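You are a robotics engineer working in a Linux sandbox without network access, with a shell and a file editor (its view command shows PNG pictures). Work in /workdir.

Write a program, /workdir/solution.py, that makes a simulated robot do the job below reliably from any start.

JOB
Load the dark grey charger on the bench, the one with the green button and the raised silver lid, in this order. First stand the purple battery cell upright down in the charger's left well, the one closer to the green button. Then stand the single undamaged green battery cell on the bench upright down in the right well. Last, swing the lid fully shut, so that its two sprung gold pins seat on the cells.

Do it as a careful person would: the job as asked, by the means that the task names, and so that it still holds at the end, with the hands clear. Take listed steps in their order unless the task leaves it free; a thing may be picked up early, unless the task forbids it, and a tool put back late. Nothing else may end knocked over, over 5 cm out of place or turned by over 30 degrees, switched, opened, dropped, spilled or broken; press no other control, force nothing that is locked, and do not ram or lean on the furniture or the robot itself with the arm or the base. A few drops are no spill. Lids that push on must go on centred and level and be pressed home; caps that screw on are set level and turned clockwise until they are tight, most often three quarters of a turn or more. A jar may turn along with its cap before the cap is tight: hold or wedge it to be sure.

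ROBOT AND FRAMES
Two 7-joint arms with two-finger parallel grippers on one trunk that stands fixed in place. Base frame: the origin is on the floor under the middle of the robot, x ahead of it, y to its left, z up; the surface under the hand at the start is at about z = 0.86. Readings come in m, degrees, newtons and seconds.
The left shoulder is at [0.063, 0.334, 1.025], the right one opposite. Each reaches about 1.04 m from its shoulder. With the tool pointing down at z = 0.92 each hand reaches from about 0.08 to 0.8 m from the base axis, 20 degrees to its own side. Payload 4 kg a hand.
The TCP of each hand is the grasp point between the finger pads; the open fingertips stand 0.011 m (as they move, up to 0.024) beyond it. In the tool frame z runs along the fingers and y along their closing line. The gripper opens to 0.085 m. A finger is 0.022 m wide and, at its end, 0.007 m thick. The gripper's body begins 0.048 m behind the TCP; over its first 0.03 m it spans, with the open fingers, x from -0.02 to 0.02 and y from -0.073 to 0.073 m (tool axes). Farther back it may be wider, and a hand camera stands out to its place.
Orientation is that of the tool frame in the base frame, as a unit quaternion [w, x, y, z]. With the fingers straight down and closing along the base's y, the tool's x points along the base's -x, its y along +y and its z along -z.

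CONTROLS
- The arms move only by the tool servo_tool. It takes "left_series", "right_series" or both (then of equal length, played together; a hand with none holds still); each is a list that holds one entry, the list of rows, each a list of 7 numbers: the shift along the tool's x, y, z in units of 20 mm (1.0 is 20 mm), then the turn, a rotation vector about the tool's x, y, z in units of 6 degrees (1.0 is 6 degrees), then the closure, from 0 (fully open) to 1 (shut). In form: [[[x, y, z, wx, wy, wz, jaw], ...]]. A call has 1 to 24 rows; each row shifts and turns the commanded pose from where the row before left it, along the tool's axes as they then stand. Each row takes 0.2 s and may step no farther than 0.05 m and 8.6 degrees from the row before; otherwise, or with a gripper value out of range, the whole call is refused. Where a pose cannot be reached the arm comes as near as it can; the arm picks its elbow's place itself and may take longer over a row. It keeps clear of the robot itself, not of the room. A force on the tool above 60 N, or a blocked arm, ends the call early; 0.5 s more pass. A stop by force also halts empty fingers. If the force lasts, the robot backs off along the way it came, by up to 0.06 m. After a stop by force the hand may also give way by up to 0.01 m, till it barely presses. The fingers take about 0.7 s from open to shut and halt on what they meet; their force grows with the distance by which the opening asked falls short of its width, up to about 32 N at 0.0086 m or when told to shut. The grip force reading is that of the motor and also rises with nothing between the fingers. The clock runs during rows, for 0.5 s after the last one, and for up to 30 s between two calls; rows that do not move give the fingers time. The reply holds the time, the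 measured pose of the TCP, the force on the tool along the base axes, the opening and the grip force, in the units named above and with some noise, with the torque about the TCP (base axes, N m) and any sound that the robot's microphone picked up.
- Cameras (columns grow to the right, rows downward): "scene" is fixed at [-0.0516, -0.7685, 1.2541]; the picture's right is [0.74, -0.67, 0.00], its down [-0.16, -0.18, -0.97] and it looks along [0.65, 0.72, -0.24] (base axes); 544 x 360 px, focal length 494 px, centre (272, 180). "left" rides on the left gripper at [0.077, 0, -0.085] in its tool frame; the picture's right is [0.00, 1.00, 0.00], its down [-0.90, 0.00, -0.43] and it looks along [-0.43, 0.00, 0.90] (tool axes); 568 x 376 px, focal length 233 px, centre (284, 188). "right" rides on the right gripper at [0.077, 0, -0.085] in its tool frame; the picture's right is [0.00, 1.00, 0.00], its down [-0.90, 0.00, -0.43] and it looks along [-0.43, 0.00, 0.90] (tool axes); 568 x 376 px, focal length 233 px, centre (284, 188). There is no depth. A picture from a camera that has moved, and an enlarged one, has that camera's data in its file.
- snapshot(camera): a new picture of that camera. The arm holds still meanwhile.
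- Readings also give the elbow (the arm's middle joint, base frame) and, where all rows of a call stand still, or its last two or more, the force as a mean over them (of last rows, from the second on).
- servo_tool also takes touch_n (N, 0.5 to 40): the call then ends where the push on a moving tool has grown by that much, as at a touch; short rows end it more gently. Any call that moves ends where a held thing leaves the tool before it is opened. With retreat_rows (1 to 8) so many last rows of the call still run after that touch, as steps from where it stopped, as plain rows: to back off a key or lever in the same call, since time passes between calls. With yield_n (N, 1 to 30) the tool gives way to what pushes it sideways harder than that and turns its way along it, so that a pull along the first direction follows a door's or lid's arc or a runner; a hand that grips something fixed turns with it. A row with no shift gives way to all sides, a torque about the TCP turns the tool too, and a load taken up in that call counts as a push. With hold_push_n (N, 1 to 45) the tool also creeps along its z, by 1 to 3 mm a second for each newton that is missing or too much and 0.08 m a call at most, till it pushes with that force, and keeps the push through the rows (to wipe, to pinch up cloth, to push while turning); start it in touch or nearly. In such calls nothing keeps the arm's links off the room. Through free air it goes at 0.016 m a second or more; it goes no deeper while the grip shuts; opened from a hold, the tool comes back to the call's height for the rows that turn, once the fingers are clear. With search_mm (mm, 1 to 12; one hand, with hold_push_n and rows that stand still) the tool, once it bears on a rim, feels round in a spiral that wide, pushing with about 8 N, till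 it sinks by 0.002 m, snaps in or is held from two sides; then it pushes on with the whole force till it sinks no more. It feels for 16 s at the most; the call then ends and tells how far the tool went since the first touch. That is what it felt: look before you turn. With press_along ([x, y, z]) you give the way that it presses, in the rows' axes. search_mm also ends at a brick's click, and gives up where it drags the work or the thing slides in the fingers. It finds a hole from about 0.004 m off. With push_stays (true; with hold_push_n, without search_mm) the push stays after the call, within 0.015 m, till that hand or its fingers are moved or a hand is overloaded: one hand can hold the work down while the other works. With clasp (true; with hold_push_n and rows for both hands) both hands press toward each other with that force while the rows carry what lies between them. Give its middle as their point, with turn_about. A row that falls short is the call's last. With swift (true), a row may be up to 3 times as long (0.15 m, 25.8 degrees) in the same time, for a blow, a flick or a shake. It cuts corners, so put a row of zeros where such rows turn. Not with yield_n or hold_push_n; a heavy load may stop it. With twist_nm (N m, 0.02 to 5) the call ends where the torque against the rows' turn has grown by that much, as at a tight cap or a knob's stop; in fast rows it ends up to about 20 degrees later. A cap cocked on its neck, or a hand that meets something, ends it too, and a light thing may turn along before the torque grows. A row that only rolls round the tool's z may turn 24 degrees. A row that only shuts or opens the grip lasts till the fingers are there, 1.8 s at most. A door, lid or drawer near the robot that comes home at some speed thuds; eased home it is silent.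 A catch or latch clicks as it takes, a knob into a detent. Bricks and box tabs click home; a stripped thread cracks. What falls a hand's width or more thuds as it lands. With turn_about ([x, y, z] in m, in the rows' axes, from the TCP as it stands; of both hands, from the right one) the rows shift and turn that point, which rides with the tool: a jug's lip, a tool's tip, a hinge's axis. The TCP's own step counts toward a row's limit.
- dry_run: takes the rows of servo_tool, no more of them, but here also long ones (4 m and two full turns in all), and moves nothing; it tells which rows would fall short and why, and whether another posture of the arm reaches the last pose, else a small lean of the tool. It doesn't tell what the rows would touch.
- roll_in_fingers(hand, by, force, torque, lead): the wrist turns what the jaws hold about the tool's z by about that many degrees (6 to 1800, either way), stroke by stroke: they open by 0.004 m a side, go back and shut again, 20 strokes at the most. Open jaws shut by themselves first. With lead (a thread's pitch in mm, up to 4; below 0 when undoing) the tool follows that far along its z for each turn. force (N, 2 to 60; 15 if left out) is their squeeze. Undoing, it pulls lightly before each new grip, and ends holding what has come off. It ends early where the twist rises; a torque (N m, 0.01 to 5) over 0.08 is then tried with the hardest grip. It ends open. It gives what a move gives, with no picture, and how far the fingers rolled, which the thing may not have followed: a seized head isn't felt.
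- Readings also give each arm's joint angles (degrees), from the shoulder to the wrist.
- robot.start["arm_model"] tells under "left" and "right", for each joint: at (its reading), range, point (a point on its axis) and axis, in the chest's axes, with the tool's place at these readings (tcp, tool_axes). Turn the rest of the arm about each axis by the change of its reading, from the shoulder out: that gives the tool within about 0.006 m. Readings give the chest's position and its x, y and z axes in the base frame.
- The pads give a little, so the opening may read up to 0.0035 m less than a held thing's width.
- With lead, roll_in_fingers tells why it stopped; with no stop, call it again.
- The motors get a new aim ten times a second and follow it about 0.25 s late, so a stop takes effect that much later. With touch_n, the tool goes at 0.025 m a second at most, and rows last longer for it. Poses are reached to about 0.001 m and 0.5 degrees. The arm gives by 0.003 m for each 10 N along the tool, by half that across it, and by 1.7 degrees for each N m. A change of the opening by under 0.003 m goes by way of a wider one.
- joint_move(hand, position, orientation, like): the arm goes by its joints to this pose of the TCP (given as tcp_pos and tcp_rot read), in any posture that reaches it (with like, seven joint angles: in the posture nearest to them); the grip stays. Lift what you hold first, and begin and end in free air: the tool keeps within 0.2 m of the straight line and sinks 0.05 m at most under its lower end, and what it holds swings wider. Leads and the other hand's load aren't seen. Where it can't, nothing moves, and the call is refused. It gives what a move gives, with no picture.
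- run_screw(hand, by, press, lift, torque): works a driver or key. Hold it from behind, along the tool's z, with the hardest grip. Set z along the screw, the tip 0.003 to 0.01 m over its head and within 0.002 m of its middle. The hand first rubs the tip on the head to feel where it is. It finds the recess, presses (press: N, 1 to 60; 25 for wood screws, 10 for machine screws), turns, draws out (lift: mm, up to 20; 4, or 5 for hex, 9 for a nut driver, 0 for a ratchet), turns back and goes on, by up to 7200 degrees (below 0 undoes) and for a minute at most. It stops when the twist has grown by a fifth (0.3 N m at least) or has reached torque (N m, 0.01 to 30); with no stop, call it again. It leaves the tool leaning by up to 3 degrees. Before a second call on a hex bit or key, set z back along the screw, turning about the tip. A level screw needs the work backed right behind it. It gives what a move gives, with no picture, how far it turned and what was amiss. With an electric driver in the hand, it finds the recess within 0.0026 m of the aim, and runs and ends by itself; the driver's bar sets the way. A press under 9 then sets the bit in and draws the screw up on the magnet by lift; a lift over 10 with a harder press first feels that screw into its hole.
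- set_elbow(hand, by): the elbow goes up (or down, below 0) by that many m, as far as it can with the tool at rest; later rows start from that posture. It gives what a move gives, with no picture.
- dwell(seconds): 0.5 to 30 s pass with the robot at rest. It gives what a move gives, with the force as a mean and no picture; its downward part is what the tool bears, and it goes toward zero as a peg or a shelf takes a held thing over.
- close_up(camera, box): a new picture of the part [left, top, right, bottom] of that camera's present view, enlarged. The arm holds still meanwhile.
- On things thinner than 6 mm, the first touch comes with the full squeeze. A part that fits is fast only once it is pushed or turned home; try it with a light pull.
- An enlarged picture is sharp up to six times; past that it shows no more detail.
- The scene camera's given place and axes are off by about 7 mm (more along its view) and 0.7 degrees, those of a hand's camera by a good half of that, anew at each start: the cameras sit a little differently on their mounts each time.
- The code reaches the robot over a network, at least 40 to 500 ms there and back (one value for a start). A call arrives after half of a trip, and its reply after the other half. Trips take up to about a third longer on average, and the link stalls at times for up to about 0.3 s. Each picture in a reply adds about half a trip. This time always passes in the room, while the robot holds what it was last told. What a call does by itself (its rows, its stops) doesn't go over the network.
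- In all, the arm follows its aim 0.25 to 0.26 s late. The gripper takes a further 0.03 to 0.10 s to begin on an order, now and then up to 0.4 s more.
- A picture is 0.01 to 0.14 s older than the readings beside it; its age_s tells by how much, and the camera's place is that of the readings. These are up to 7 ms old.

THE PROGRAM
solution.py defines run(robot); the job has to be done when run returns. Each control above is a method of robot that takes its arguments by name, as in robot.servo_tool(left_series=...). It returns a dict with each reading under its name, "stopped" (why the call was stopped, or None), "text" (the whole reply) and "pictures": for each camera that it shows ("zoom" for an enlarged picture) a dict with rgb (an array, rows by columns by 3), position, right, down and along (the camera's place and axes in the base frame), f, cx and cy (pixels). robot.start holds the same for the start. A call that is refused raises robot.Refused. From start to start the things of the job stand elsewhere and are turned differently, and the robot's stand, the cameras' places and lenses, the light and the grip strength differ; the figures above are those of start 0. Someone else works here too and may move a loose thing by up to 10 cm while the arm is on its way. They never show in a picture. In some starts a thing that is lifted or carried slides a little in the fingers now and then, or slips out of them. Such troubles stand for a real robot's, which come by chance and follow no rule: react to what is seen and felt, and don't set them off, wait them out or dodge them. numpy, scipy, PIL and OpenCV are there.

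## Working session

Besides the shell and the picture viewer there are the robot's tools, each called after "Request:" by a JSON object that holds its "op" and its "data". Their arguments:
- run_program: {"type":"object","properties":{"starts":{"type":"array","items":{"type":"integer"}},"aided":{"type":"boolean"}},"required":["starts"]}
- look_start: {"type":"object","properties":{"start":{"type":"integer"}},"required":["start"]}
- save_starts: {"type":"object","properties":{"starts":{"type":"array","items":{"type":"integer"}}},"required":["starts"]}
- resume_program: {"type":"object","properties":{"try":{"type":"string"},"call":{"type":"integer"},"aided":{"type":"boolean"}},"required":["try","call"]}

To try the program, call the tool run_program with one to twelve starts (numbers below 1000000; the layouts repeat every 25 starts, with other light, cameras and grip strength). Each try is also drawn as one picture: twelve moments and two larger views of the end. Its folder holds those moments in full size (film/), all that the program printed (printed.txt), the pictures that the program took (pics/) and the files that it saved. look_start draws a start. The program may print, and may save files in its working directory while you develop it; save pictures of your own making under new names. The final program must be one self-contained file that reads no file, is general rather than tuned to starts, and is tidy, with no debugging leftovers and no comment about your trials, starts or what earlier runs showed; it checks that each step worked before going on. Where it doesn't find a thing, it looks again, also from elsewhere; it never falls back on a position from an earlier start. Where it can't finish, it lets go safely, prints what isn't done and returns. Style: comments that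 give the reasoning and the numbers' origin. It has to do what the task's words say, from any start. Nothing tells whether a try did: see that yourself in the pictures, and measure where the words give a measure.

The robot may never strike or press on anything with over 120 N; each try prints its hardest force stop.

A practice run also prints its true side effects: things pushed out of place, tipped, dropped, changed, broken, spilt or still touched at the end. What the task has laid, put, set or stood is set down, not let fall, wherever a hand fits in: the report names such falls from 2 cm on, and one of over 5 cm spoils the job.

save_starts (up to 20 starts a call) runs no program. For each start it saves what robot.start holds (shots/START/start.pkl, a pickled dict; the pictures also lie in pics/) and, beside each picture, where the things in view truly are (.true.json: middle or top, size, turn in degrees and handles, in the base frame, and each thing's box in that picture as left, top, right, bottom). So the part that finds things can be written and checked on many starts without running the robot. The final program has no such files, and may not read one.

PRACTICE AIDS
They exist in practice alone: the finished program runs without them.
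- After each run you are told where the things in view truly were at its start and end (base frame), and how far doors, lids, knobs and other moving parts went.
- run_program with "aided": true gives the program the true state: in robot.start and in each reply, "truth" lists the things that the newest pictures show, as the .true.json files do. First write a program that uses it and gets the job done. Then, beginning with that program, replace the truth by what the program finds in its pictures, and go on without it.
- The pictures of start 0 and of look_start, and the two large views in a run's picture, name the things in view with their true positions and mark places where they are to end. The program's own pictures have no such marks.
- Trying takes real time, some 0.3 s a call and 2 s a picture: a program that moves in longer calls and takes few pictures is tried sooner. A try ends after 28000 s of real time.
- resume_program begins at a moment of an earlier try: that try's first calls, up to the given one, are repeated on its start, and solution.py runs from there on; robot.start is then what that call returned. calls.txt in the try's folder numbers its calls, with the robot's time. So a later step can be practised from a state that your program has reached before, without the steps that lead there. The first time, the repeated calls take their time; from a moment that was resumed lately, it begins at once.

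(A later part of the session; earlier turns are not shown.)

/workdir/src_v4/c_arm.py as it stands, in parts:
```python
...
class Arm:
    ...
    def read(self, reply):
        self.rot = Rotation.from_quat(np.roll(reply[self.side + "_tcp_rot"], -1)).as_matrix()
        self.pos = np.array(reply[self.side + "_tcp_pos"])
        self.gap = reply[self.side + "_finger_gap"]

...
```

View /workdir/pics/m.png

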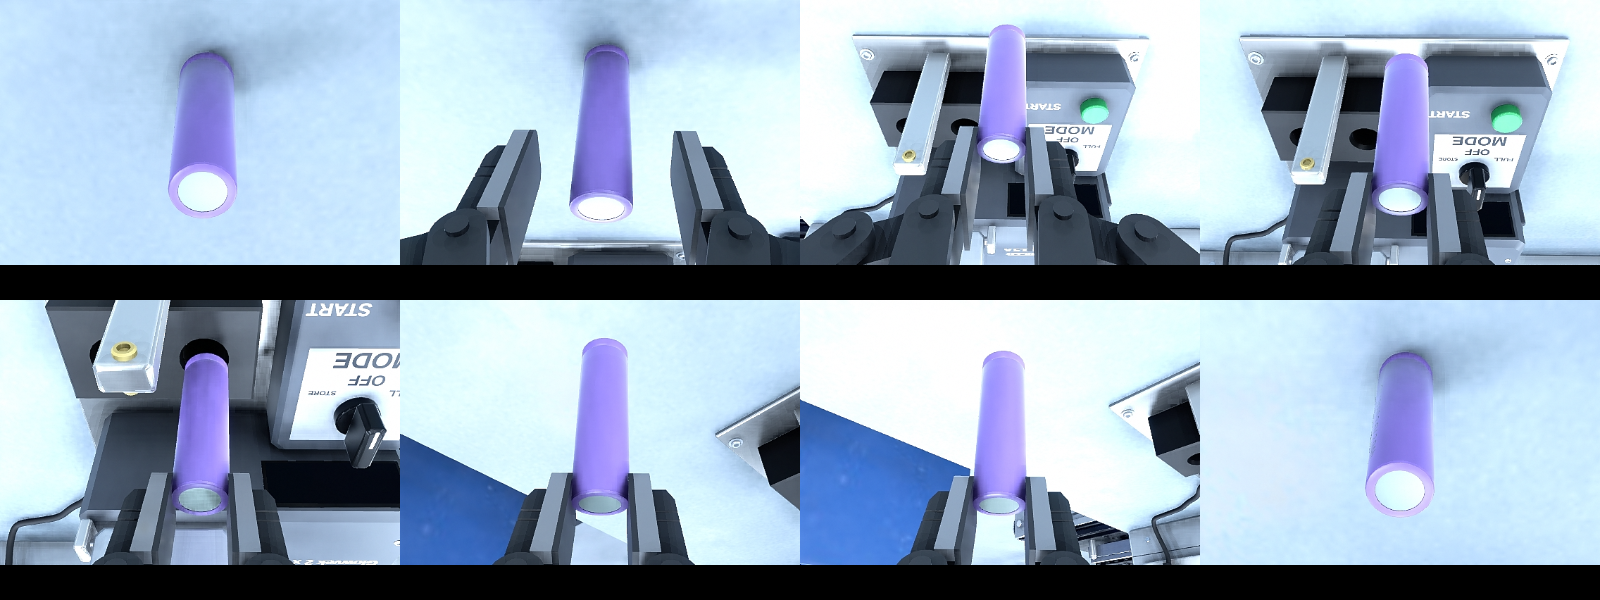

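Request:
{"op": "run_program", "data": {"starts": [13,14,15,16,17,18,19,20,21,22,23,24], "aided": false}}

```text
start 13: the program ran to its end; ended at 377 s after 307 calls; force stops 0; side effects: none; picture: runs/036_start13/film.png
truly, at the start (base frame, m): purple battery cell middle [0.601, 0.137, 0.892], turned 120.0 degrees; left charger well top [0.73, -0.005, 0.872], turned -180.0 degrees; green battery cell middle [0.612, -0.044, 0.892], turned 85.0 degrees; right charger well top [0.73, -0.045, 0.872], turned -180.0 degrees; charger lid middle [0.817, -0.025, 1.004], turned to 100.0 degrees (shut 0.0, open 100.0); sponge middle [0.45, -0.52, 0.976]; tin lid middle [0.63, -0.5, 1.068], turned -90.0 degrees; quarantine tin middle [0.63, -0.5, 1.014], turned -90.0 degrees; module tray middle [0.612, 0.59, 0.87], turned -180.0 degrees
truly, at the end (base frame, m): purple battery cell middle [0.731, -0.005, 0.904], turned -25.0 degrees; left charger well top [0.73, -0.005, 0.872], turned -180.0 degrees; green battery cell middle [0.73, -0.044, 0.904], turned 84.0 degrees; right charger well top [0.73, -0.045, 0.872], turned -180.0 degrees; charger lid middle [0.749, -0.025, 0.954], turned to -0.0 degrees (shut 0.0, open 100.0); module tray middle [0.612, 0.59, 0.87], turned -180.0 degrees
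truly, parts that move: charger lid turns from 0 (shut) to 100 (open) degrees: 100 at the start, -0 to 100 on the way, -0 at the end; charger start button slides from 0 (shut) to 4 (open) mm: -0 at the start, -0 to -0 on the way, -0 at the end; charger mode switch turns from -60 (shut) to 60 (open) degrees: 0 at the start, 0 to 0 on the way, 0 at the end; charger left contact pin slides from 0 (shut) to 4 (open) mm: -0 at the start, -0 to 2.4 on the way, 2.4 at the end; charger right contact pin slides from 0 (shut) to 4 (open) mm: -0 at the start, -0 to 2.5 on the way, 2.4 at the end; scan button slides from 0 (shut) to 4 (open) mm: -0 at the start, -0 to -0 on the way, -0 at the end
Trying again: the purple cell did not get to its well.
Trying again: the purple cell needs another grip.
Trying again: the cell slipped out.
Done: both cells are in their wells and the lid is latched.

start 14: the program ran to its end; ended at 172 s after 122 calls; force stops 0; side effects: none; picture: runs/036_start14/film.png
truly, at the start (base frame, m): purple battery cell middle [0.516, -0.021, 0.892], turned -136.0 degrees; left charger well top [0.68, -0.055, 0.872], turned 180.0 degrees; green battery cell middle [0.524, -0.223, 0.892], turned 157.0 degrees; right charger well top [0.68, -0.095, 0.872], turned 180.0 degrees; charger lid middle [0.767, -0.075, 1.004], turned to 100.0 degrees (shut 0.0, open 100.0); charger start button middle [0.655, 0.034, 0.904], slid to -0.0 (shut 0.0, open 0.004); marker pen middle [0.651, 0.2, 0.869], turned -96.0 degrees; charger mode switch middle [0.712, 0.021, 0.912], turned to 0.0 degrees (shut -60.0, open 60.0); module tray middle [0.483, 0.41, 0.87], turned 180.0 degrees
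truly, at the end (base frame, m): purple battery cell middle [0.681, -0.055, 0.904], turned -136.0 degrees; left charger well top [0.68, -0.055, 0.872], turned 180.0 degrees; green battery cell middle [0.681, -0.095, 0.904], turned 157.0 degrees; right charger well top [0.68, -0.095, 0.872], turned 180.0 degrees; charger lid middle [0.699, -0.075, 0.954], turned to -0.0 degrees (shut 0.0, open 100.0); module tray middle [0.483, 0.41, 0.87], turned 180.0 degrees; charger start button middle [0.655, 0.034, 0.904], slid to -0.0 (shut 0.0, open 0.004); kitchen scale tare button middle [0.63, 0.505, 0.879], slid to -0.0 (shut 0.0, open 0.002); charger mode switch middle [0.712, 0.021, 0.912], turned to 0.0 degrees (shut -60.0, open 60.0)
truly, parts that move: charger lid turns from 0 (shut) to 100 (open) degrees: 100 at the start, -0 to 100 on the way, -0 at the end; charger start button slides from 0 (shut) to 4 (open) mm: -0 at the start, -0 to -0 on the way, -0 at the end; charger mode switch turns from -60 (shut) to 60 (open) degrees: 0 at the start, 0 to 0 on the way, 0 at the end; kitchen scale tare button slides from 0 (shut) to 2 (open) mm: -0 at the start, -0 to -0 on the way, -0 at the end; charger right contact pin slides from 0 (shut) to 4 (open) mm: -0 at the start, -0 to 2.5 on the way, 2.4 at the end; charger left contact pin slides from 0 (shut) to 4 (open) mm: -0 at the start, -0 to 2.4 on the way, 2.4 at the end; scan button slides from 0 (shut) to 4 (open) mm: -0 at the start, -0 to -0 on the way, -0 at the end
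Done: both cells are in their wells and the lid is latched.

start 15: the program ran to its end; ended at 147 s after 119 calls; force stops 0; side effects: none; picture: runs/036_start15/film.png
truly, at the start (base frame, m): purple battery cell middle [0.604, 0.004, 0.892], turned 146.0 degrees; left charger well top [0.68, -0.055, 0.872], turned 180.0 degrees; green battery cell middle [0.447, -0.08, 0.892], turned -17.0 degrees; right charger well top [0.68, -0.095, 0.872], turned 180.0 degrees; charger lid middle [0.767, -0.075, 1.004], turned to 100.0 degrees (shut 0.0, open 100.0); charger start button middle [0.655, 0.034, 0.904], slid to -0.0 (shut 0.0, open 0.004); tin lid middle [0.58, -0.55, 1.068], turned -90.0 degrees; sponge middle [0.4, -0.57, 0.976]; quarantine tin middle [0.58, -0.55, 1.014], turned -90.0 degrees; charger mode switch middle [0.712, 0.021, 0.912], turned to 0.0 degrees (shut -60.0, open 60.0)
truly, at the end (base frame, m): purple battery cell middle [0.68, -0.055, 0.904], turned 146.0 degrees; left charger well top [0.68, -0.055, 0.872], turned 180.0 degrees; green battery cell middle [0.681, -0.095, 0.904], turned -17.0 degrees; right charger well top [0.68, -0.095, 0.872], turned 180.0 degrees; charger lid middle [0.699, -0.075, 0.954], turned to -0.0 degrees (shut 0.0, open 100.0); module tray middle [0.562, 0.48, 0.87], turned 180.0 degrees; charger start button middle [0.655, 0.034, 0.904], slid to -0.0 (shut 0.0, open 0.004); charger mode switch middle [0.712, 0.021, 0.912], turned to 0.0 degrees (shut -60.0, open 60.0)
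truly, parts that move: charger lid turns from 0 (shut) to 100 (open) degrees: 100 at the start, -0 to 100 on the way, -0 at the end; charger start button slides from 0 (shut) to 4 (open) mm: -0 at the start, -0 to -0 on the way, -0 at the end; charger mode switch turns from -60 (shut) to 60 (open) degrees: 0 at the start, 0 to 0 on the way, 0 at the end; charger right contact pin slides from 0 (shut) to 4 (open) mm: -0 at the start, -0 to 2.4 on the way, 2.4 at the end; charger left contact pin slides from 0 (shut) to 4 (open) mm: -0 at the start, -0 to 2.5 on the way, 2.4 at the end; scan button slides from 0 (shut) to 4 (open) mm: -0 at the start, -0 to -0 on the way, -0 at the end
Done: both cells are in their wells and the lid is latched.

start 16: the program ran to its end; ended at 145 s after 124 calls; force stops 0; side effects: none; picture: runs/036_start16/film.png
truly, at the start (base frame, m): purple battery cell middle [0.367, 0.102, 0.892], turned 160.0 degrees; left charger well top [0.63, -0.055, 0.872], turned 180.0 degrees; green battery cell middle [0.481, -0.047, 0.892], turned 119.0 degrees; right charger well top [0.63, -0.095, 0.872], turned 180.0 degrees; charger lid middle [0.717, -0.075, 1.004], turned to 100.0 degrees (shut 0.0, open 100.0); charger start button middle [0.605, 0.034, 0.904], slid to -0.0 (shut 0.0, open 0.004); charger mode switch middle [0.662, 0.021, 0.912], turned to 0.0 degrees (shut -60.0, open 60.0); tin lid middle [0.53, -0.55, 1.068], turned -90.0 degrees; sponge middle [0.35, -0.57, 0.976]
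truly, at the end (base frame, m): purple battery cell middle [0.63, -0.055, 0.905], turned 159.0 degrees; left charger well top [0.63, -0.055, 0.872], turned 180.0 degrees; green battery cell middle [0.63, -0.096, 0.904], turned 119.0 degrees; right charger well top [0.63, -0.095, 0.872], turned 180.0 degrees; charger lid middle [0.649, -0.075, 0.954], turned to -0.0 degrees (shut 0.0, open 100.0); module tray middle [0.512, 0.472, 0.87], turned 180.0 degrees; charger start button middle [0.605, 0.034, 0.904], slid to -0.0 (shut 0.0, open 0.004); charger mode switch middle [0.662, 0.021, 0.912], turned to 0.0 degrees (shut -60.0, open 60.0)
truly, parts that move: charger lid turns from 0 (shut) to 100 (open) degrees: 100 at the start, -0 to 100 on the way, -0 at the end; charger start button slides from 0 (shut) to 4 (open) mm: -0 at the start, -0 to -0 on the way, -0 at the end; charger mode switch turns from -60 (shut) to 60 (open) degrees: 0 at the start, 0 to 0 on the way, 0 at the end; charger left contact pin slides from 0 (shut) to 4 (open) mm: -0 at the start, -0 to 2.5 on the way, 2.4 at the end; charger right contact pin slides from 0 (shut) to 4 (open) mm: -0 at the start, -0 to 2.5 on the way, 2.4 at the end
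Done: both cells are in their wells and the lid is latched.

start 17: the program ran to its end; ended at 159 s after 124 calls; force stops 0; side effects: none; picture: runs/036_start17/film.png
truly, at the start (base frame, m): purple battery cell middle [0.484, -0.064, 0.892], turned -88.0 degrees; left charger well top [0.68, -0.005, 0.872], turned 180.0 degrees; green battery cell middle [0.531, -0.131, 0.892], turned -49.0 degrees; right charger well top [0.68, -0.045, 0.872], turned 180.0 degrees; charger lid middle [0.767, -0.025, 1.004], turned to 100.0 degrees (shut 0.0, open 100.0); tin lid middle [0.58, -0.5, 1.068], turned -90.0 degrees; sponge middle [0.4, -0.52, 0.976]; quarantine tin middle [0.58, -0.5, 1.014], turned -90.0 degrees; charger start button middle [0.655, 0.084, 0.904], slid to -0.0 (shut 0.0, open 0.004)
truly, at the end (base frame, m): purple battery cell middle [0.68, -0.006, 0.904], turned -88.0 degrees; left charger well top [0.68, -0.005, 0.872], turned 180.0 degrees; green battery cell middle [0.68, -0.046, 0.904], turned -46.0 degrees; right charger well top [0.68, -0.045, 0.872], turned 180.0 degrees; charger lid middle [0.699, -0.025, 0.954], turned to -0.0 degrees (shut 0.0, open 100.0); module tray middle [0.562, 0.425, 0.87], turned 180.0 degrees; charger start button middle [0.655, 0.084, 0.904], slid to -0.0 (shut 0.0, open 0.004)
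truly, parts that move: charger lid turns from 0 (shut) to 100 (open) degrees: 100 at the start, -0 to 100 on the way, -0 at the end; charger start button slides from 0 (shut) to 4 (open) mm: -0 at the start, -0 to -0 on the way, -0 at the end; charger mode switch turns from -60 (shut) to 60 (open) degrees: 0 at the start, 0 to 0 on the way, 0 at the end; charger right contact pin slides from 0 (shut) to 4 (open) mm: -0 at the start, -0 to 2.5 on the way, 2.4 at the end; charger left contact pin slides from 0 (shut) to 4 (open) mm: -0 at the start, -0 to 2.5 on the way, 2.4 at the end; scan button slides from 0 (shut) to 4 (open) mm: -0 at the start, -0 to -0 on the way, -0 at the end
Done: both cells are in their wells and the lid is latched.

start 18: the program ran to its end; ended at 147 s after 118 calls; force stops 0; side effects: none; picture: runs/036_start18/film.png
truly, at the start (base frame, m): purple battery cell middle [0.406, 0.103, 0.892], turned 67.0 degrees; left charger well top [0.63, -0.055, 0.872], turned -180.0 degrees; green battery cell middle [0.481, -0.118, 0.892], turned 79.0 degrees; right charger well top [0.63, -0.095, 0.872], turned -180.0 degrees; charger lid middle [0.717, -0.075, 1.004], turned to 100.0 degrees (shut 0.0, open 100.0); tin lid middle [0.53, -0.55, 1.068], turned -90.0 degrees; quarantine tin middle [0.53, -0.55, 1.014], turned -90.0 degrees; charger start button middle [0.605, 0.034, 0.904], slid to -0.0 (shut 0.0, open 0.004); sponge middle [0.35, -0.57, 0.976]; charger mode switch middle [0.662, 0.021, 0.912], turned to 0.0 degrees (shut -60.0, open 60.0); marker pen middle [0.624, 0.2, 0.869], turned -96.0 degrees
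truly, at the end (base frame, m): purple battery cell middle [0.63, -0.055, 0.904], turned 68.0 degrees; left charger well top [0.63, -0.055, 0.872], turned -180.0 degrees; green battery cell middle [0.63, -0.094, 0.904], turned 80.0 degrees; right charger well top [0.63, -0.095, 0.872], turned -180.0 degrees; charger lid middle [0.649, -0.075, 0.954], turned to -0.0 degrees (shut 0.0, open 100.0); module tray middle [0.456, 0.41, 0.87], turned -180.0 degrees; charger start button middle [0.605, 0.034, 0.904], slid to -0.0 (shut 0.0, open 0.004); kitchen scale tare button middle [0.603, 0.505, 0.879], slid to -0.0 (shut 0.0, open 0.002); charger mode switch middle [0.662, 0.021, 0.912], turned to 0.0 degrees (shut -60.0, open 60.0)
truly, parts that move: charger lid turns from 0 (shut) to 100 (open) degrees: 100 at the start, -0 to 100 on the way, -0 at the end; charger start button slides from 0 (shut) to 4 (open) mm: -0 at the start, -0 to -0 on the way, -0 at the end; charger mode switch turns from -60 (shut) to 60 (open) degrees: 0 at the start, 0 to 0 on the way, 0 at the end; kitchen scale tare button slides from 0 (shut) to 2 (open) mm: -0 at the start, -0 to -0 on the way, -0 at the end; charger left contact pin slides from 0 (shut) to 4 (open) mm: -0 at the start, -0 to 2.5 on the way, 2.4 at the end; charger right contact pin slides from 0 (shut) to 4 (open) mm: -0 at the start, -0 to 2.5 on the way, 2.4 at the end; scan button slides from 0 (shut) to 4 (open) mm: -0 at the start, -0 to -0 on the way, -0 at the end
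Done: both cells are in their wells and the lid is latched.

start 19: the program ran to its end; ended at 162 s after 153 calls; force stops 0; side effects: none; picture: runs/036_start19/film.png
truly, at the start (base frame, m): purple battery cell middle [0.368, -0.003, 0.892], turned -137.0 degrees; left charger well top [0.63, -0.055, 0.872], turned 180.0 degrees; green battery cell middle [0.418, -0.135, 0.892], turned -29.0 degrees; right charger well top [0.63, -0.095, 0.872], turned 180.0 degrees; charger lid middle [0.717, -0.075, 1.004], turned to 100.0 degrees (shut 0.0, open 100.0); tin lid middle [0.53, -0.55, 1.068], turned -90.0 degrees; charger start button middle [0.605, 0.034, 0.904], slid to -0.0 (shut 0.0, open 0.004); quarantine tin middle [0.53, -0.55, 1.014], turned -90.0 degrees; sponge middle [0.35, -0.57, 0.976]; marker pen middle [0.562, 0.2, 0.869], turned -96.0 degrees; charger mode switch middle [0.662, 0.021, 0.912], turned to 0.0 degrees (shut -60.0, open 60.0); insulating tape middle [0.662, 0.2, 0.869], turned 180.0 degrees
truly, at the end (base frame, m): purple battery cell middle [0.631, -0.056, 0.904], turned -137.0 degrees; left charger well top [0.63, -0.055, 0.872], turned 180.0 degrees; green battery cell middle [0.63, -0.096, 0.905], turned -29.0 degrees; right charger well top [0.63, -0.095, 0.872], turned 180.0 degrees; charger lid middle [0.649, -0.075, 0.954], turned to -0.0 degrees (shut 0.0, open 100.0); module tray middle [0.394, 0.41, 0.87], turned 180.0 degrees; kitchen scale tare button middle [0.541, 0.505, 0.879], slid to -0.0 (shut 0.0, open 0.002); charger start button middle [0.605, 0.034, 0.904], slid to -0.0 (shut 0.0, open 0.004); charger mode switch middle [0.662, 0.021, 0.912], turned to 0.0 degrees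 (shut -60.0, open 60.0); scan button middle [0.614, 0.34, 0.89], slid to -0.0 (shut 0.0, open 0.004); code reader middle [0.62, 0.34, 0.876], turned 180.0 degrees; kitchen scale middle [0.627, 0.56, 0.869], turned -90.0 degrees
truly, parts that move: charger lid turns from 0 (shut) to 100 (open) degrees: 100 at the start, -0 to 100 on the way, -0 at the end; charger start button slides from 0 (shut) to 4 (open) mm: -0 at the start, -0 to -0 on the way, -0 at the end; charger mode switch turns from -60 (shut) to 60 (open) degrees: 0 at the start, 0 to 0 on the way, 0 at the end; kitchen scale tare button slides from 0 (shut) to 2 (open) mm: -0 at the start, -0 to -0 on the way, -0 at the end; scan button slides from 0 (shut) to 4 (open) mm: -0 at the start, -0 to -0 on the way, -0 at the end; charger right contact pin slides from 0 (shut) to 4 (open) mm: -0 at the start, -0 to 2.5 on the way, 2.4 at the end; charger left contact pin slides from 0 (shut) to 4 (open) mm: -0 at the start, -0 to 2.4 on the way, 2.4 at the end
Trying again: the cell slipped out.
Done: both cells are in their wells and the lid is latched.

start 20: the program ran to its end; ended at 145 s after 125 calls; force stops 0; side effects: none; picture: runs/036_start20/film.png
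truly, at the start (base frame, m): purple battery cell middle [0.603, 0.05, 0.892], turned -162.0 degrees; left charger well top [0.68, -0.055, 0.872], turned -180.0 degrees; green battery cell middle [0.379, -0.038, 0.892], turned 105.0 degrees; right charger well top [0.68, -0.095, 0.872], turned -180.0 degrees; charger lid middle [0.767, -0.075, 1.004], turned to 100.0 degrees (shut 0.0, open 100.0); tin lid middle [0.58, -0.55, 1.068], turned -90.0 degrees; sponge middle [0.4, -0.57, 0.976]; quarantine tin middle [0.58, -0.55, 1.014], turned -90.0 degrees; charger start button middle [0.655, 0.034, 0.904], slid to -0.0 (shut 0.0, open 0.004)
truly, at the end (base frame, m): purple battery cell middle [0.681, -0.055, 0.904], turned -162.0 degrees; left charger well top [0.68, -0.055, 0.872], turned -180.0 degrees; green battery cell middle [0.681, -0.095, 0.904], turned 105.0 degrees; right charger well top [0.68, -0.095, 0.872], turned -180.0 degrees; charger lid middle [0.699, -0.075, 0.954], turned to -0.0 degrees (shut 0.0, open 100.0); module tray middle [0.523, 0.41, 0.87], turned -180.0 degrees; charger start button middle [0.655, 0.034, 0.904], slid to -0.0 (shut 0.0, open 0.004); charger mode switch middle [0.712, 0.021, 0.912], turned to 0.0 degrees (shut -60.0, open 60.0)
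truly, parts that move: charger lid turns from 0 (shut) to 100 (open) degrees: 100 at the start, -0 to 100 on the way, -0 at the end; charger start button slides from 0 (shut) to 4 (open) mm: -0 at the start, -0 to -0 on the way, -0 at the end; charger mode switch turns from -60 (shut) to 60 (open) degrees: 0 at the start, 0 to 0 on the way, 0 at the end; charger left contact pin slides from 0 (shut) to 4 (open) mm: -0 at the start, -0 to 2.4 on the way, 2.4 at the end; charger right contact pin slides from 0 (shut) to 4 (open) mm: -0 at the start, -0 to 2.4 on the way, 2.4 at the end; scan button slides from 0 (shut) to 4 (open) mm: -0 at the start, -0 to -0 on the way, -0 at the end
Done: both cells are in their wells and the lid is latched.

start 21: the program ran to its end; ended at 141 s after 123 calls; force stops 0; side effects: none; picture: runs/036_start21/film.png
truly, at the start (base frame, m): purple battery cell middle [0.504, 0.073, 0.892], turned 153.0 degrees; left charger well top [0.68, -0.005, 0.872], turned -180.0 degrees; green battery cell middle [0.471, -0.07, 0.892], turned -23.0 degrees; right charger well top [0.68, -0.045, 0.872], turned -180.0 degrees; charger lid middle [0.767, -0.025, 1.004], turned to 100.0 degrees (shut 0.0, open 100.0); tin lid middle [0.58, -0.5, 1.068], turned -90.0 degrees; charger start button middle [0.655, 0.084, 0.904], slid to -0.0 (shut 0.0, open 0.004); quarantine tin middle [0.58, -0.5, 1.014], turned -90.0 degrees; sponge middle [0.4, -0.52, 0.976]; charger mode switch middle [0.712, 0.071, 0.912], turned to 0.0 degrees (shut -60.0, open 60.0); marker pen middle [0.67, 0.25, 0.869], turned -96.0 degrees
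truly, at the end (base frame, m): purple battery cell middle [0.68, -0.005, 0.904], turned 153.0 degrees; left charger well top [0.68, -0.005, 0.872], turned -180.0 degrees; green battery cell middle [0.68, -0.046, 0.904], turned -27.0 degrees; right charger well top [0.68, -0.045, 0.872], turned -180.0 degrees; charger lid middle [0.699, -0.025, 0.954], turned to -0.0 degrees (shut 0.0, open 100.0); module tray middle [0.502, 0.46, 0.87], turned -180.0 degrees; charger start button middle [0.655, 0.084, 0.904], slid to -0.0 (shut 0.0, open 0.004); kitchen scale tare button middle [0.649, 0.555, 0.879], slid to -0.0 (shut 0.0, open 0.002)
truly, parts that move: charger lid turns from 0 (shut) to 100 (open) degrees: 100 at the start, -0 to 100 on the way, -0 at the end; charger start button slides from 0 (shut) to 4 (open) mm: -0 at the start, -0 to -0 on the way, -0 at the end; charger mode switch turns from -60 (shut) to 60 (open) degrees: 0 at the start, 0 to 0 on the way, 0 at the end; kitchen scale tare button slides from 0 (shut) to 2 (open) mm: -0 at the start, -0 to -0 on the way, -0 at the end; charger right contact pin slides from 0 (shut) to 4 (open) mm: -0 at the start, -0 to 2.5 on the way, 2.4 at the end; charger left contact pin slides from 0 (shut) to 4 (open) mm: -0 at the start, -0 to 2.5 on the way, 2.4 at the end; scan button slides from 0 (shut) to 4 (open) mm: -0 at the start, -0 to -0 on the way, -0 at the end
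Done: both cells are in their wells and the lid is latched.

start 22: the program ran to its end; ended at 194 s after 138 calls; force stops 0; side effects: none; picture: runs/036_start22/film.png
truly, at the start (base frame, m): purple battery cell middle [0.397, 0.134, 0.892], turned 138.0 degrees; green battery cell middle [0.533, -0.002, 0.892], turned -34.0 degrees; right charger well top [0.63, -0.095, 0.872], turned 180.0 degrees; charger lid middle [0.717, -0.075, 1.004], turned to 100.0 degrees (shut 0.0, open 100.0); charger start button middle [0.605, 0.034, 0.904], slid to -0.0 (shut 0.0, open 0.004); tin lid middle [0.53, -0.55, 1.068], turned -90.0 degrees; charger mode switch middle [0.662, 0.021, 0.912], turned to 0.0 degrees (shut -60.0, open 60.0); quarantine tin middle [0.53, -0.55, 1.014], turned -90.0 degrees; sponge middle [0.35, -0.57, 0.976]
truly, at the end (base frame, m): purple battery cell middle [0.63, -0.056, 0.904], turned 136.0 degrees; left charger well top [0.63, -0.055, 0.872], turned 180.0 degrees; green battery cell middle [0.63, -0.095, 0.904], turned -26.0 degrees; right charger well top [0.63, -0.095, 0.872], turned 180.0 degrees; charger lid middle [0.649, -0.075, 0.954], turned to -0.0 degrees (shut 0.0, open 100.0); module tray middle [0.512, 0.519, 0.87], turned 180.0 degrees; charger start button middle [0.605, 0.034, 0.904], slid to -0.0 (shut 0.0, open 0.004); charger mode switch middle [0.662, 0.021, 0.912], turned to 0.0 degrees (shut -60.0, open 60.0)
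truly, parts that move: charger lid turns from 0 (shut) to 100 (open) degrees: 100 at the start, -0 to 100 on the way, -0 at the end; charger start button slides from 0 (shut) to 4 (open) mm: -0 at the start, -0 to -0 on the way, -0 at the end; charger mode switch turns from -60 (shut) to 60 (open) degrees: 0 at the start, 0 to 0 on the way, 0 at the end; charger left contact pin slides from 0 (shut) to 4 (open) mm: -0 at the start, -0 to 2.5 on the way, 2.4 at the end; charger right contact pin slides from 0 (shut) to 4 (open) mm: -0 at the start, -0 to 2.5 on the way, 2.4 at the end
Done: both cells are in their wells and the lid is latched.

start 23: the program ran to its end; ended at 196 s after 136 calls; force stops 0; side effects: none; picture: runs/036_start23/film.png
truly, at the start (base frame, m): purple battery cell middle [0.492, 0.084, 0.892], turned 10.0 degrees; left charger well top [0.68, -0.055, 0.872], turned 180.0 degrees; green battery cell middle [0.332, -0.013, 0.892], turned 132.0 degrees; right charger well top [0.68, -0.095, 0.872], turned 180.0 degrees; charger lid middle [0.767, -0.075, 1.004], turned to 100.0 degrees (shut 0.0, open 100.0); charger start button middle [0.655, 0.034, 0.904], slid to -0.0 (shut 0.0, open 0.004); tin lid middle [0.58, -0.55, 1.068], turned -90.0 degrees; sponge middle [0.4, -0.57, 0.976]; quarantine tin middle [0.58, -0.55, 1.014], turned -90.0 degrees; charger mode switch middle [0.712, 0.021, 0.912], turned to 0.0 degrees (shut -60.0, open 60.0); marker pen middle [0.73, 0.302, 0.869], turned -96.0 degrees
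truly, at the end (base frame, m): purple battery cell middle [0.68, -0.056, 0.904], turned 10.0 degrees; left charger well top [0.68, -0.055, 0.872], turned 180.0 degrees; green battery cell middle [0.68, -0.095, 0.904], turned 135.0 degrees; right charger well top [0.68, -0.095, 0.872], turned 180.0 degrees; charger lid middle [0.699, -0.075, 0.954], turned to -0.0 degrees (shut 0.0, open 100.0); module tray middle [0.562, 0.512, 0.87], turned 180.0 degrees; charger start button middle [0.655, 0.034, 0.904], slid to -0.0 (shut 0.0, open 0.004); charger mode switch middle [0.712, 0.021, 0.912], turned to 0.0 degrees (shut -60.0, open 60.0)
truly, parts that move: charger lid turns from 0 (shut) to 100 (open) degrees: 100 at the start, -0 to 100 on the way, -0 at the end; charger start button slides from 0 (shut) to 4 (open) mm: -0 at the start, -0 to -0 on the way, -0 at the end; charger mode switch turns from -60 (shut) to 60 (open) degrees: 0 at the start, 0 to 0 on the way, 0 at the end; charger right contact pin slides from 0 (shut) to 4 (open) mm: -0 at the start, -0 to 2.5 on the way, 2.4 at the end; charger left contact pin slides from 0 (shut) to 4 (open) mm: -0 at the start, -0 to 2.5 on the way, 2.4 at the end
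Done: both cells are in their wells and the lid is latched.

start 24: the program ran to its end; ended at 191 s after 122 calls; force stops 0; side effects: none; picture: runs/036_start24/film.png
truly, at the start (base frame, m): purple battery cell middle [0.551, -0.156, 0.892], turned -64.0 degrees; left charger well top [0.68, -0.105, 0.872], turned 180.0 degrees; green battery cell middle [0.639, -0.284, 0.892], turned 138.0 degrees; right charger well top [0.68, -0.145, 0.872], turned 180.0 degrees; charger lid middle [0.767, -0.125, 1.004], turned to 100.0 degrees (shut 0.0, open 100.0); charger start button middle [0.655, -0.016, 0.904], slid to -0.0 (shut 0.0, open 0.004); tin lid middle [0.58, -0.6, 1.068], turned -90.0 degrees; sponge middle [0.4, -0.62, 0.976]; marker pen middle [0.65, 0.15, 0.869], turned -96.0 degrees; quarantine tin middle [0.58, -0.6, 1.014], turned -90.0 degrees; module tray middle [0.482, 0.36, 0.87], turned 180.0 degrees; charger mode switch middle [0.712, -0.029, 0.912], turned to 0.0 degrees (shut -60.0, open 60.0)
truly, at the end (base frame, m): purple battery cell middle [0.68, -0.106, 0.904], turned -64.0 degrees; left charger well top [0.68, -0.105, 0.872], turned 180.0 degrees; green battery cell middle [0.68, -0.145, 0.904], turned 138.0 degrees; right charger well top [0.68, -0.145, 0.872], turned 180.0 degrees; charger lid middle [0.699, -0.125, 0.954], turned to -0.0 degrees (shut 0.0, open 100.0); module tray middle [0.482, 0.36, 0.87], turned 180.0 degrees; charger start button middle [0.655, -0.016, 0.904], slid to -0.0 (shut 0.0, open 0.004); kitchen scale tare button middle [0.629, 0.455, 0.879], slid to -0.0 (shut 0.0, open 0.002); charger mode switch middle [0.712, -0.029, 0.912], turned to 0.0 degrees (shut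 -60.0, open 60.0)
truly, parts that move: charger lid turns from 0 (shut) to 100 (open) degrees: 100 at the start, -0 to 100 on the way, -0 at the end; charger start button slides from 0 (shut) to 4 (open) mm: -0 at the start, -0 to -0 on the way, -0 at the end; charger mode switch turns from -60 (shut) to 60 (open) degrees: 0 at the start, 0 to 0 on the way, 0 at the end; kitchen scale tare button slides from 0 (shut) to 2 (open) mm: -0 at the start, -0 to -0 on the way, -0 at the end; charger left contact pin slides from 0 (shut) to 4 (open) mm: -0 at the start, -0 to 2.5 on the way, 2.4 at the end; charger right contact pin slides from 0 (shut) to 4 (open) mm: -0 at the start, -0 to 2.5 on the way, 2.4 at the end
Done: both cells are in their wells and the lid is latched.
```

View /workdir/runs/036_start13/film.png

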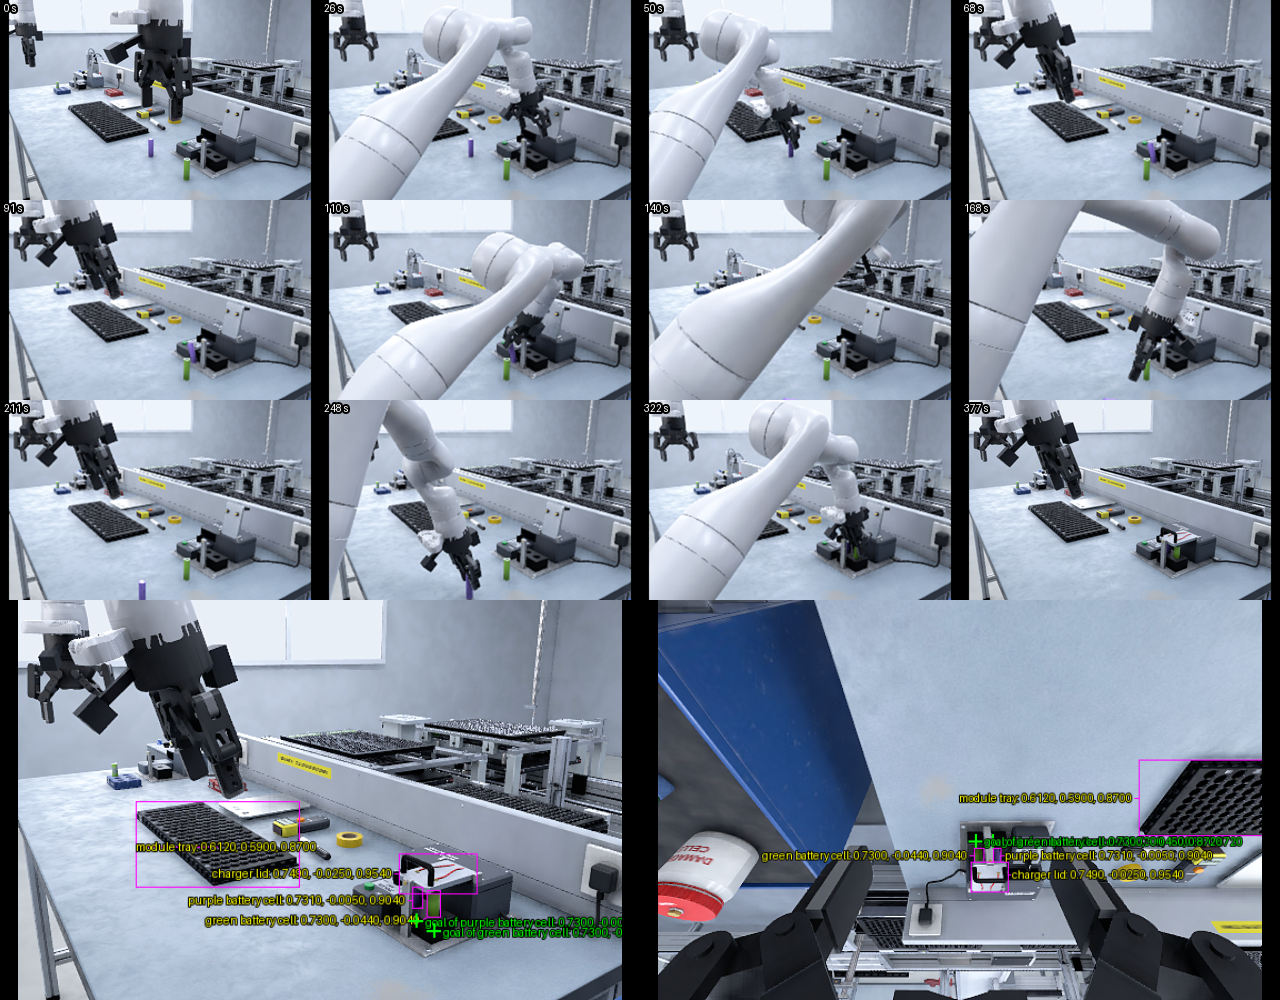

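```bash
cd /workdir && python3 - <<'EOF'
import cv2, numpy as np, glob
def fit(i):
    s=min(320/i.shape[1],260/i.shape[0]); i=cv2.resize(i,None,fx=s,fy=s); o=np.zeros((260,320,3),np.uint8); o[:i.shape[0],:i.shape[1]]=i; return o
rows=[]
for r in ('036_start13','036_start19','036_start22','036_start23'):
    fs=sorted(glob.glob(f'/workdir/runs/{r}/pics/*_zoom.png'))
    rows.append(np.hstack([fit(cv2.imread(f)) for f in (fs[4],fs[-2],fs[-1])]))
cv2.imwrite('/workdir/pics/m.png',np.vstack(rows))
EOF
cmp solution.py runs/036_start13/solution.py && echo same; grep -n -i -E "truth|pickle|open\(|debug|todo|start [0-9]|trial|earlier run" solution.py
```

```text
same
```

View /workdir/pics/m.png

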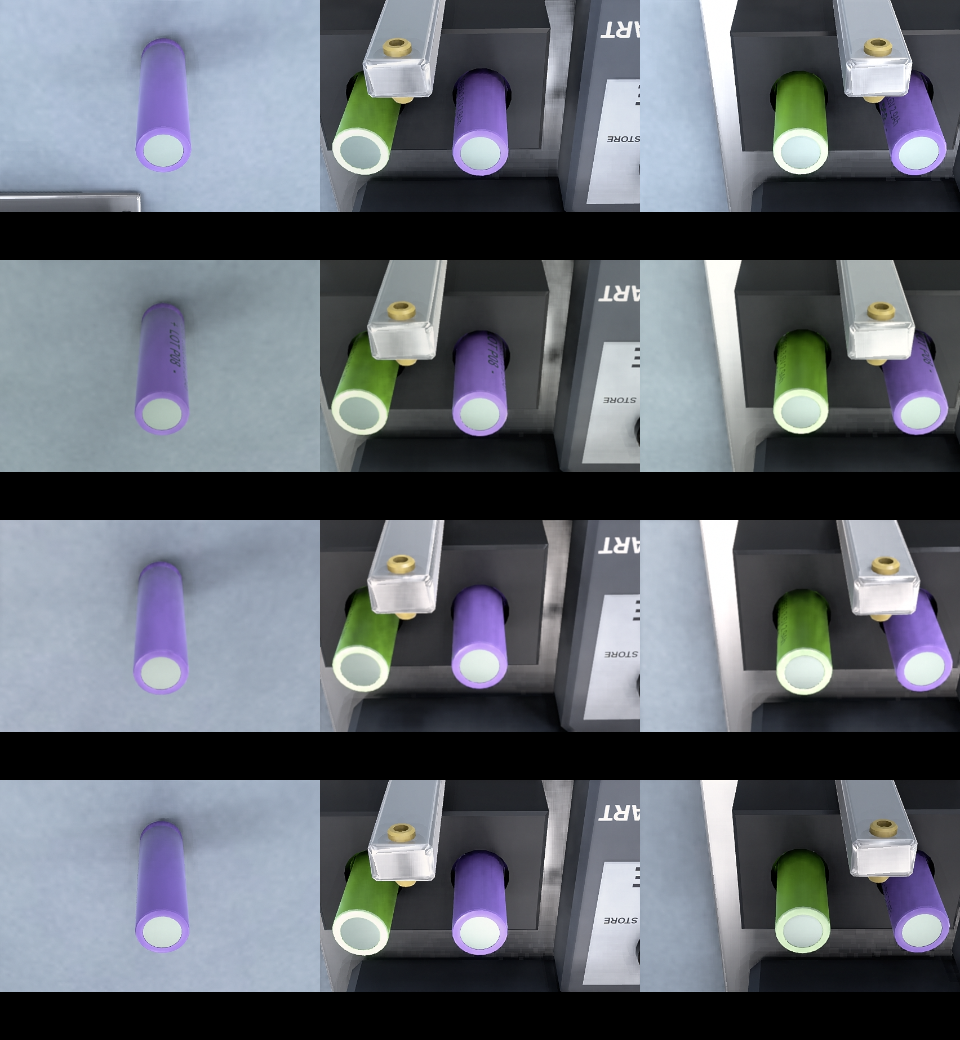

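```bash
cd /workdir && for r in runs/035_* runs/036_*; do echo -n "${r#*start}:$(grep -c close_up $r/calls.txt) "; done; echo; python3 - <<'EOF'
import cv2, numpy as np, glob
def fit(i):
    s=min(200/i.shape[1],150/i.shape[0]); i=cv2.resize(i,None,fx=s,fy=s); o=np.zeros((150,200,3),np.uint8); o[:i.shape[0],:i.shape[1]]=i; return o
rows=[]
for r in sorted(glob.glob('/workdir/runs/03[56]_*')):
    fs=sorted(glob.glob(r+'/pics/*_zoom.png'))
    if 18<len(fs)<=22 and 'Trying' not in open(r+'/printed.txt').read():
        print(r[-8:],len(fs)); ims=[fit(cv2.imread(f)) for f in fs[6:-2]]; ims+=[np.zeros((150,200,3),np.uint8)]*(14-len(ims))
        rows+= [np.hstack(ims[:7]),np.hstack(ims[7:14])]
if rows: cv2.imwrite('/workdir/pics/m.png',np.vstack(rows))
EOF
```

```text
125:26 126:18 127:18 128:19 129:18 130:18 131:18 133:18 134:18 135:18 136:18 137:18 13:39 14:18 15:18 16:18 17:19 18:18 19:21 20:18 21:19 22:21 23:21 24:19 
start128 19
_start17 19
_start21 19
_start22 21
_start23 21
_start24 19
```

View /workdir/pics/m.png

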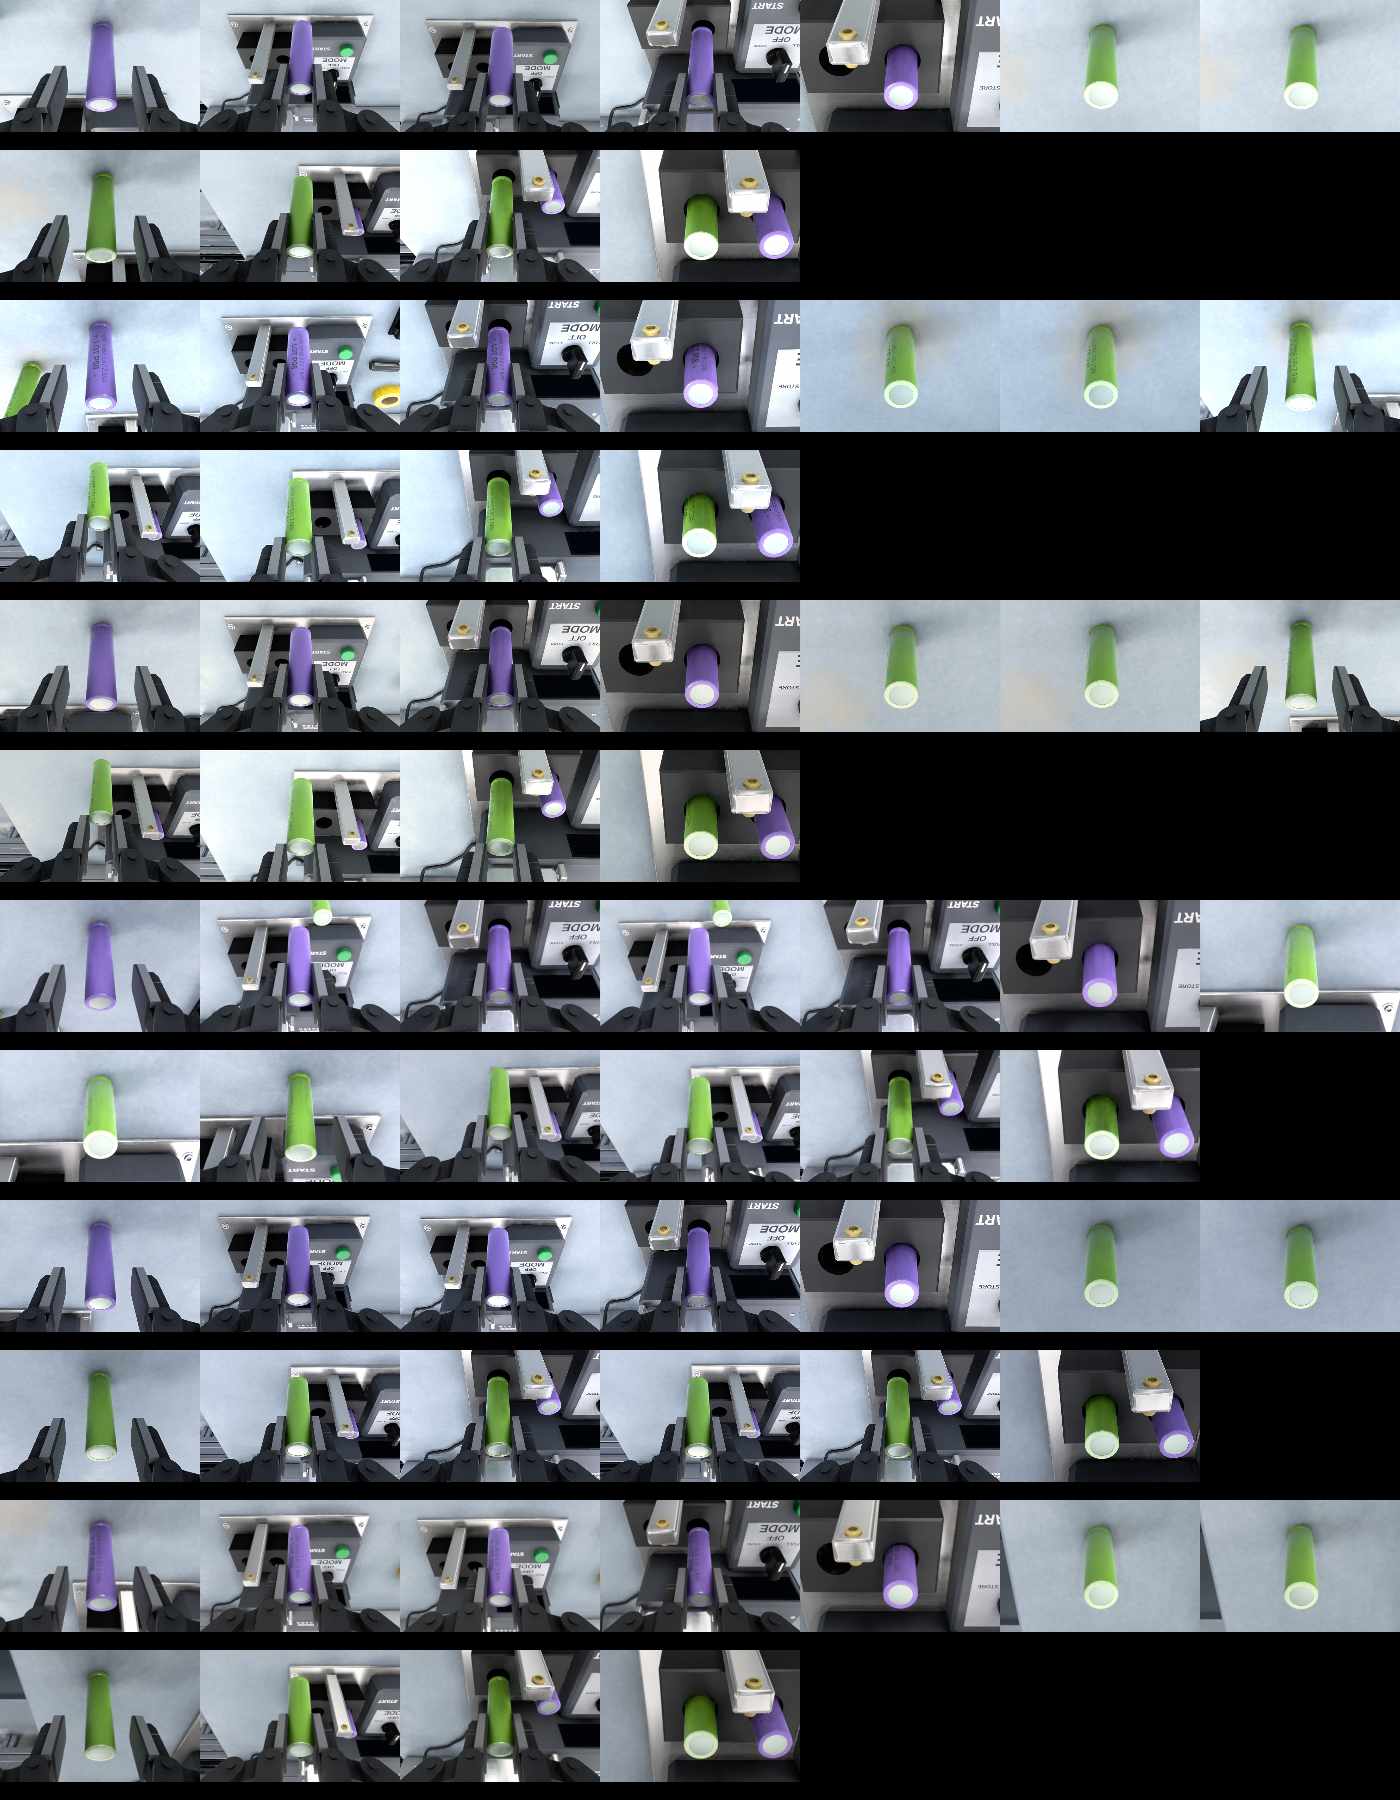

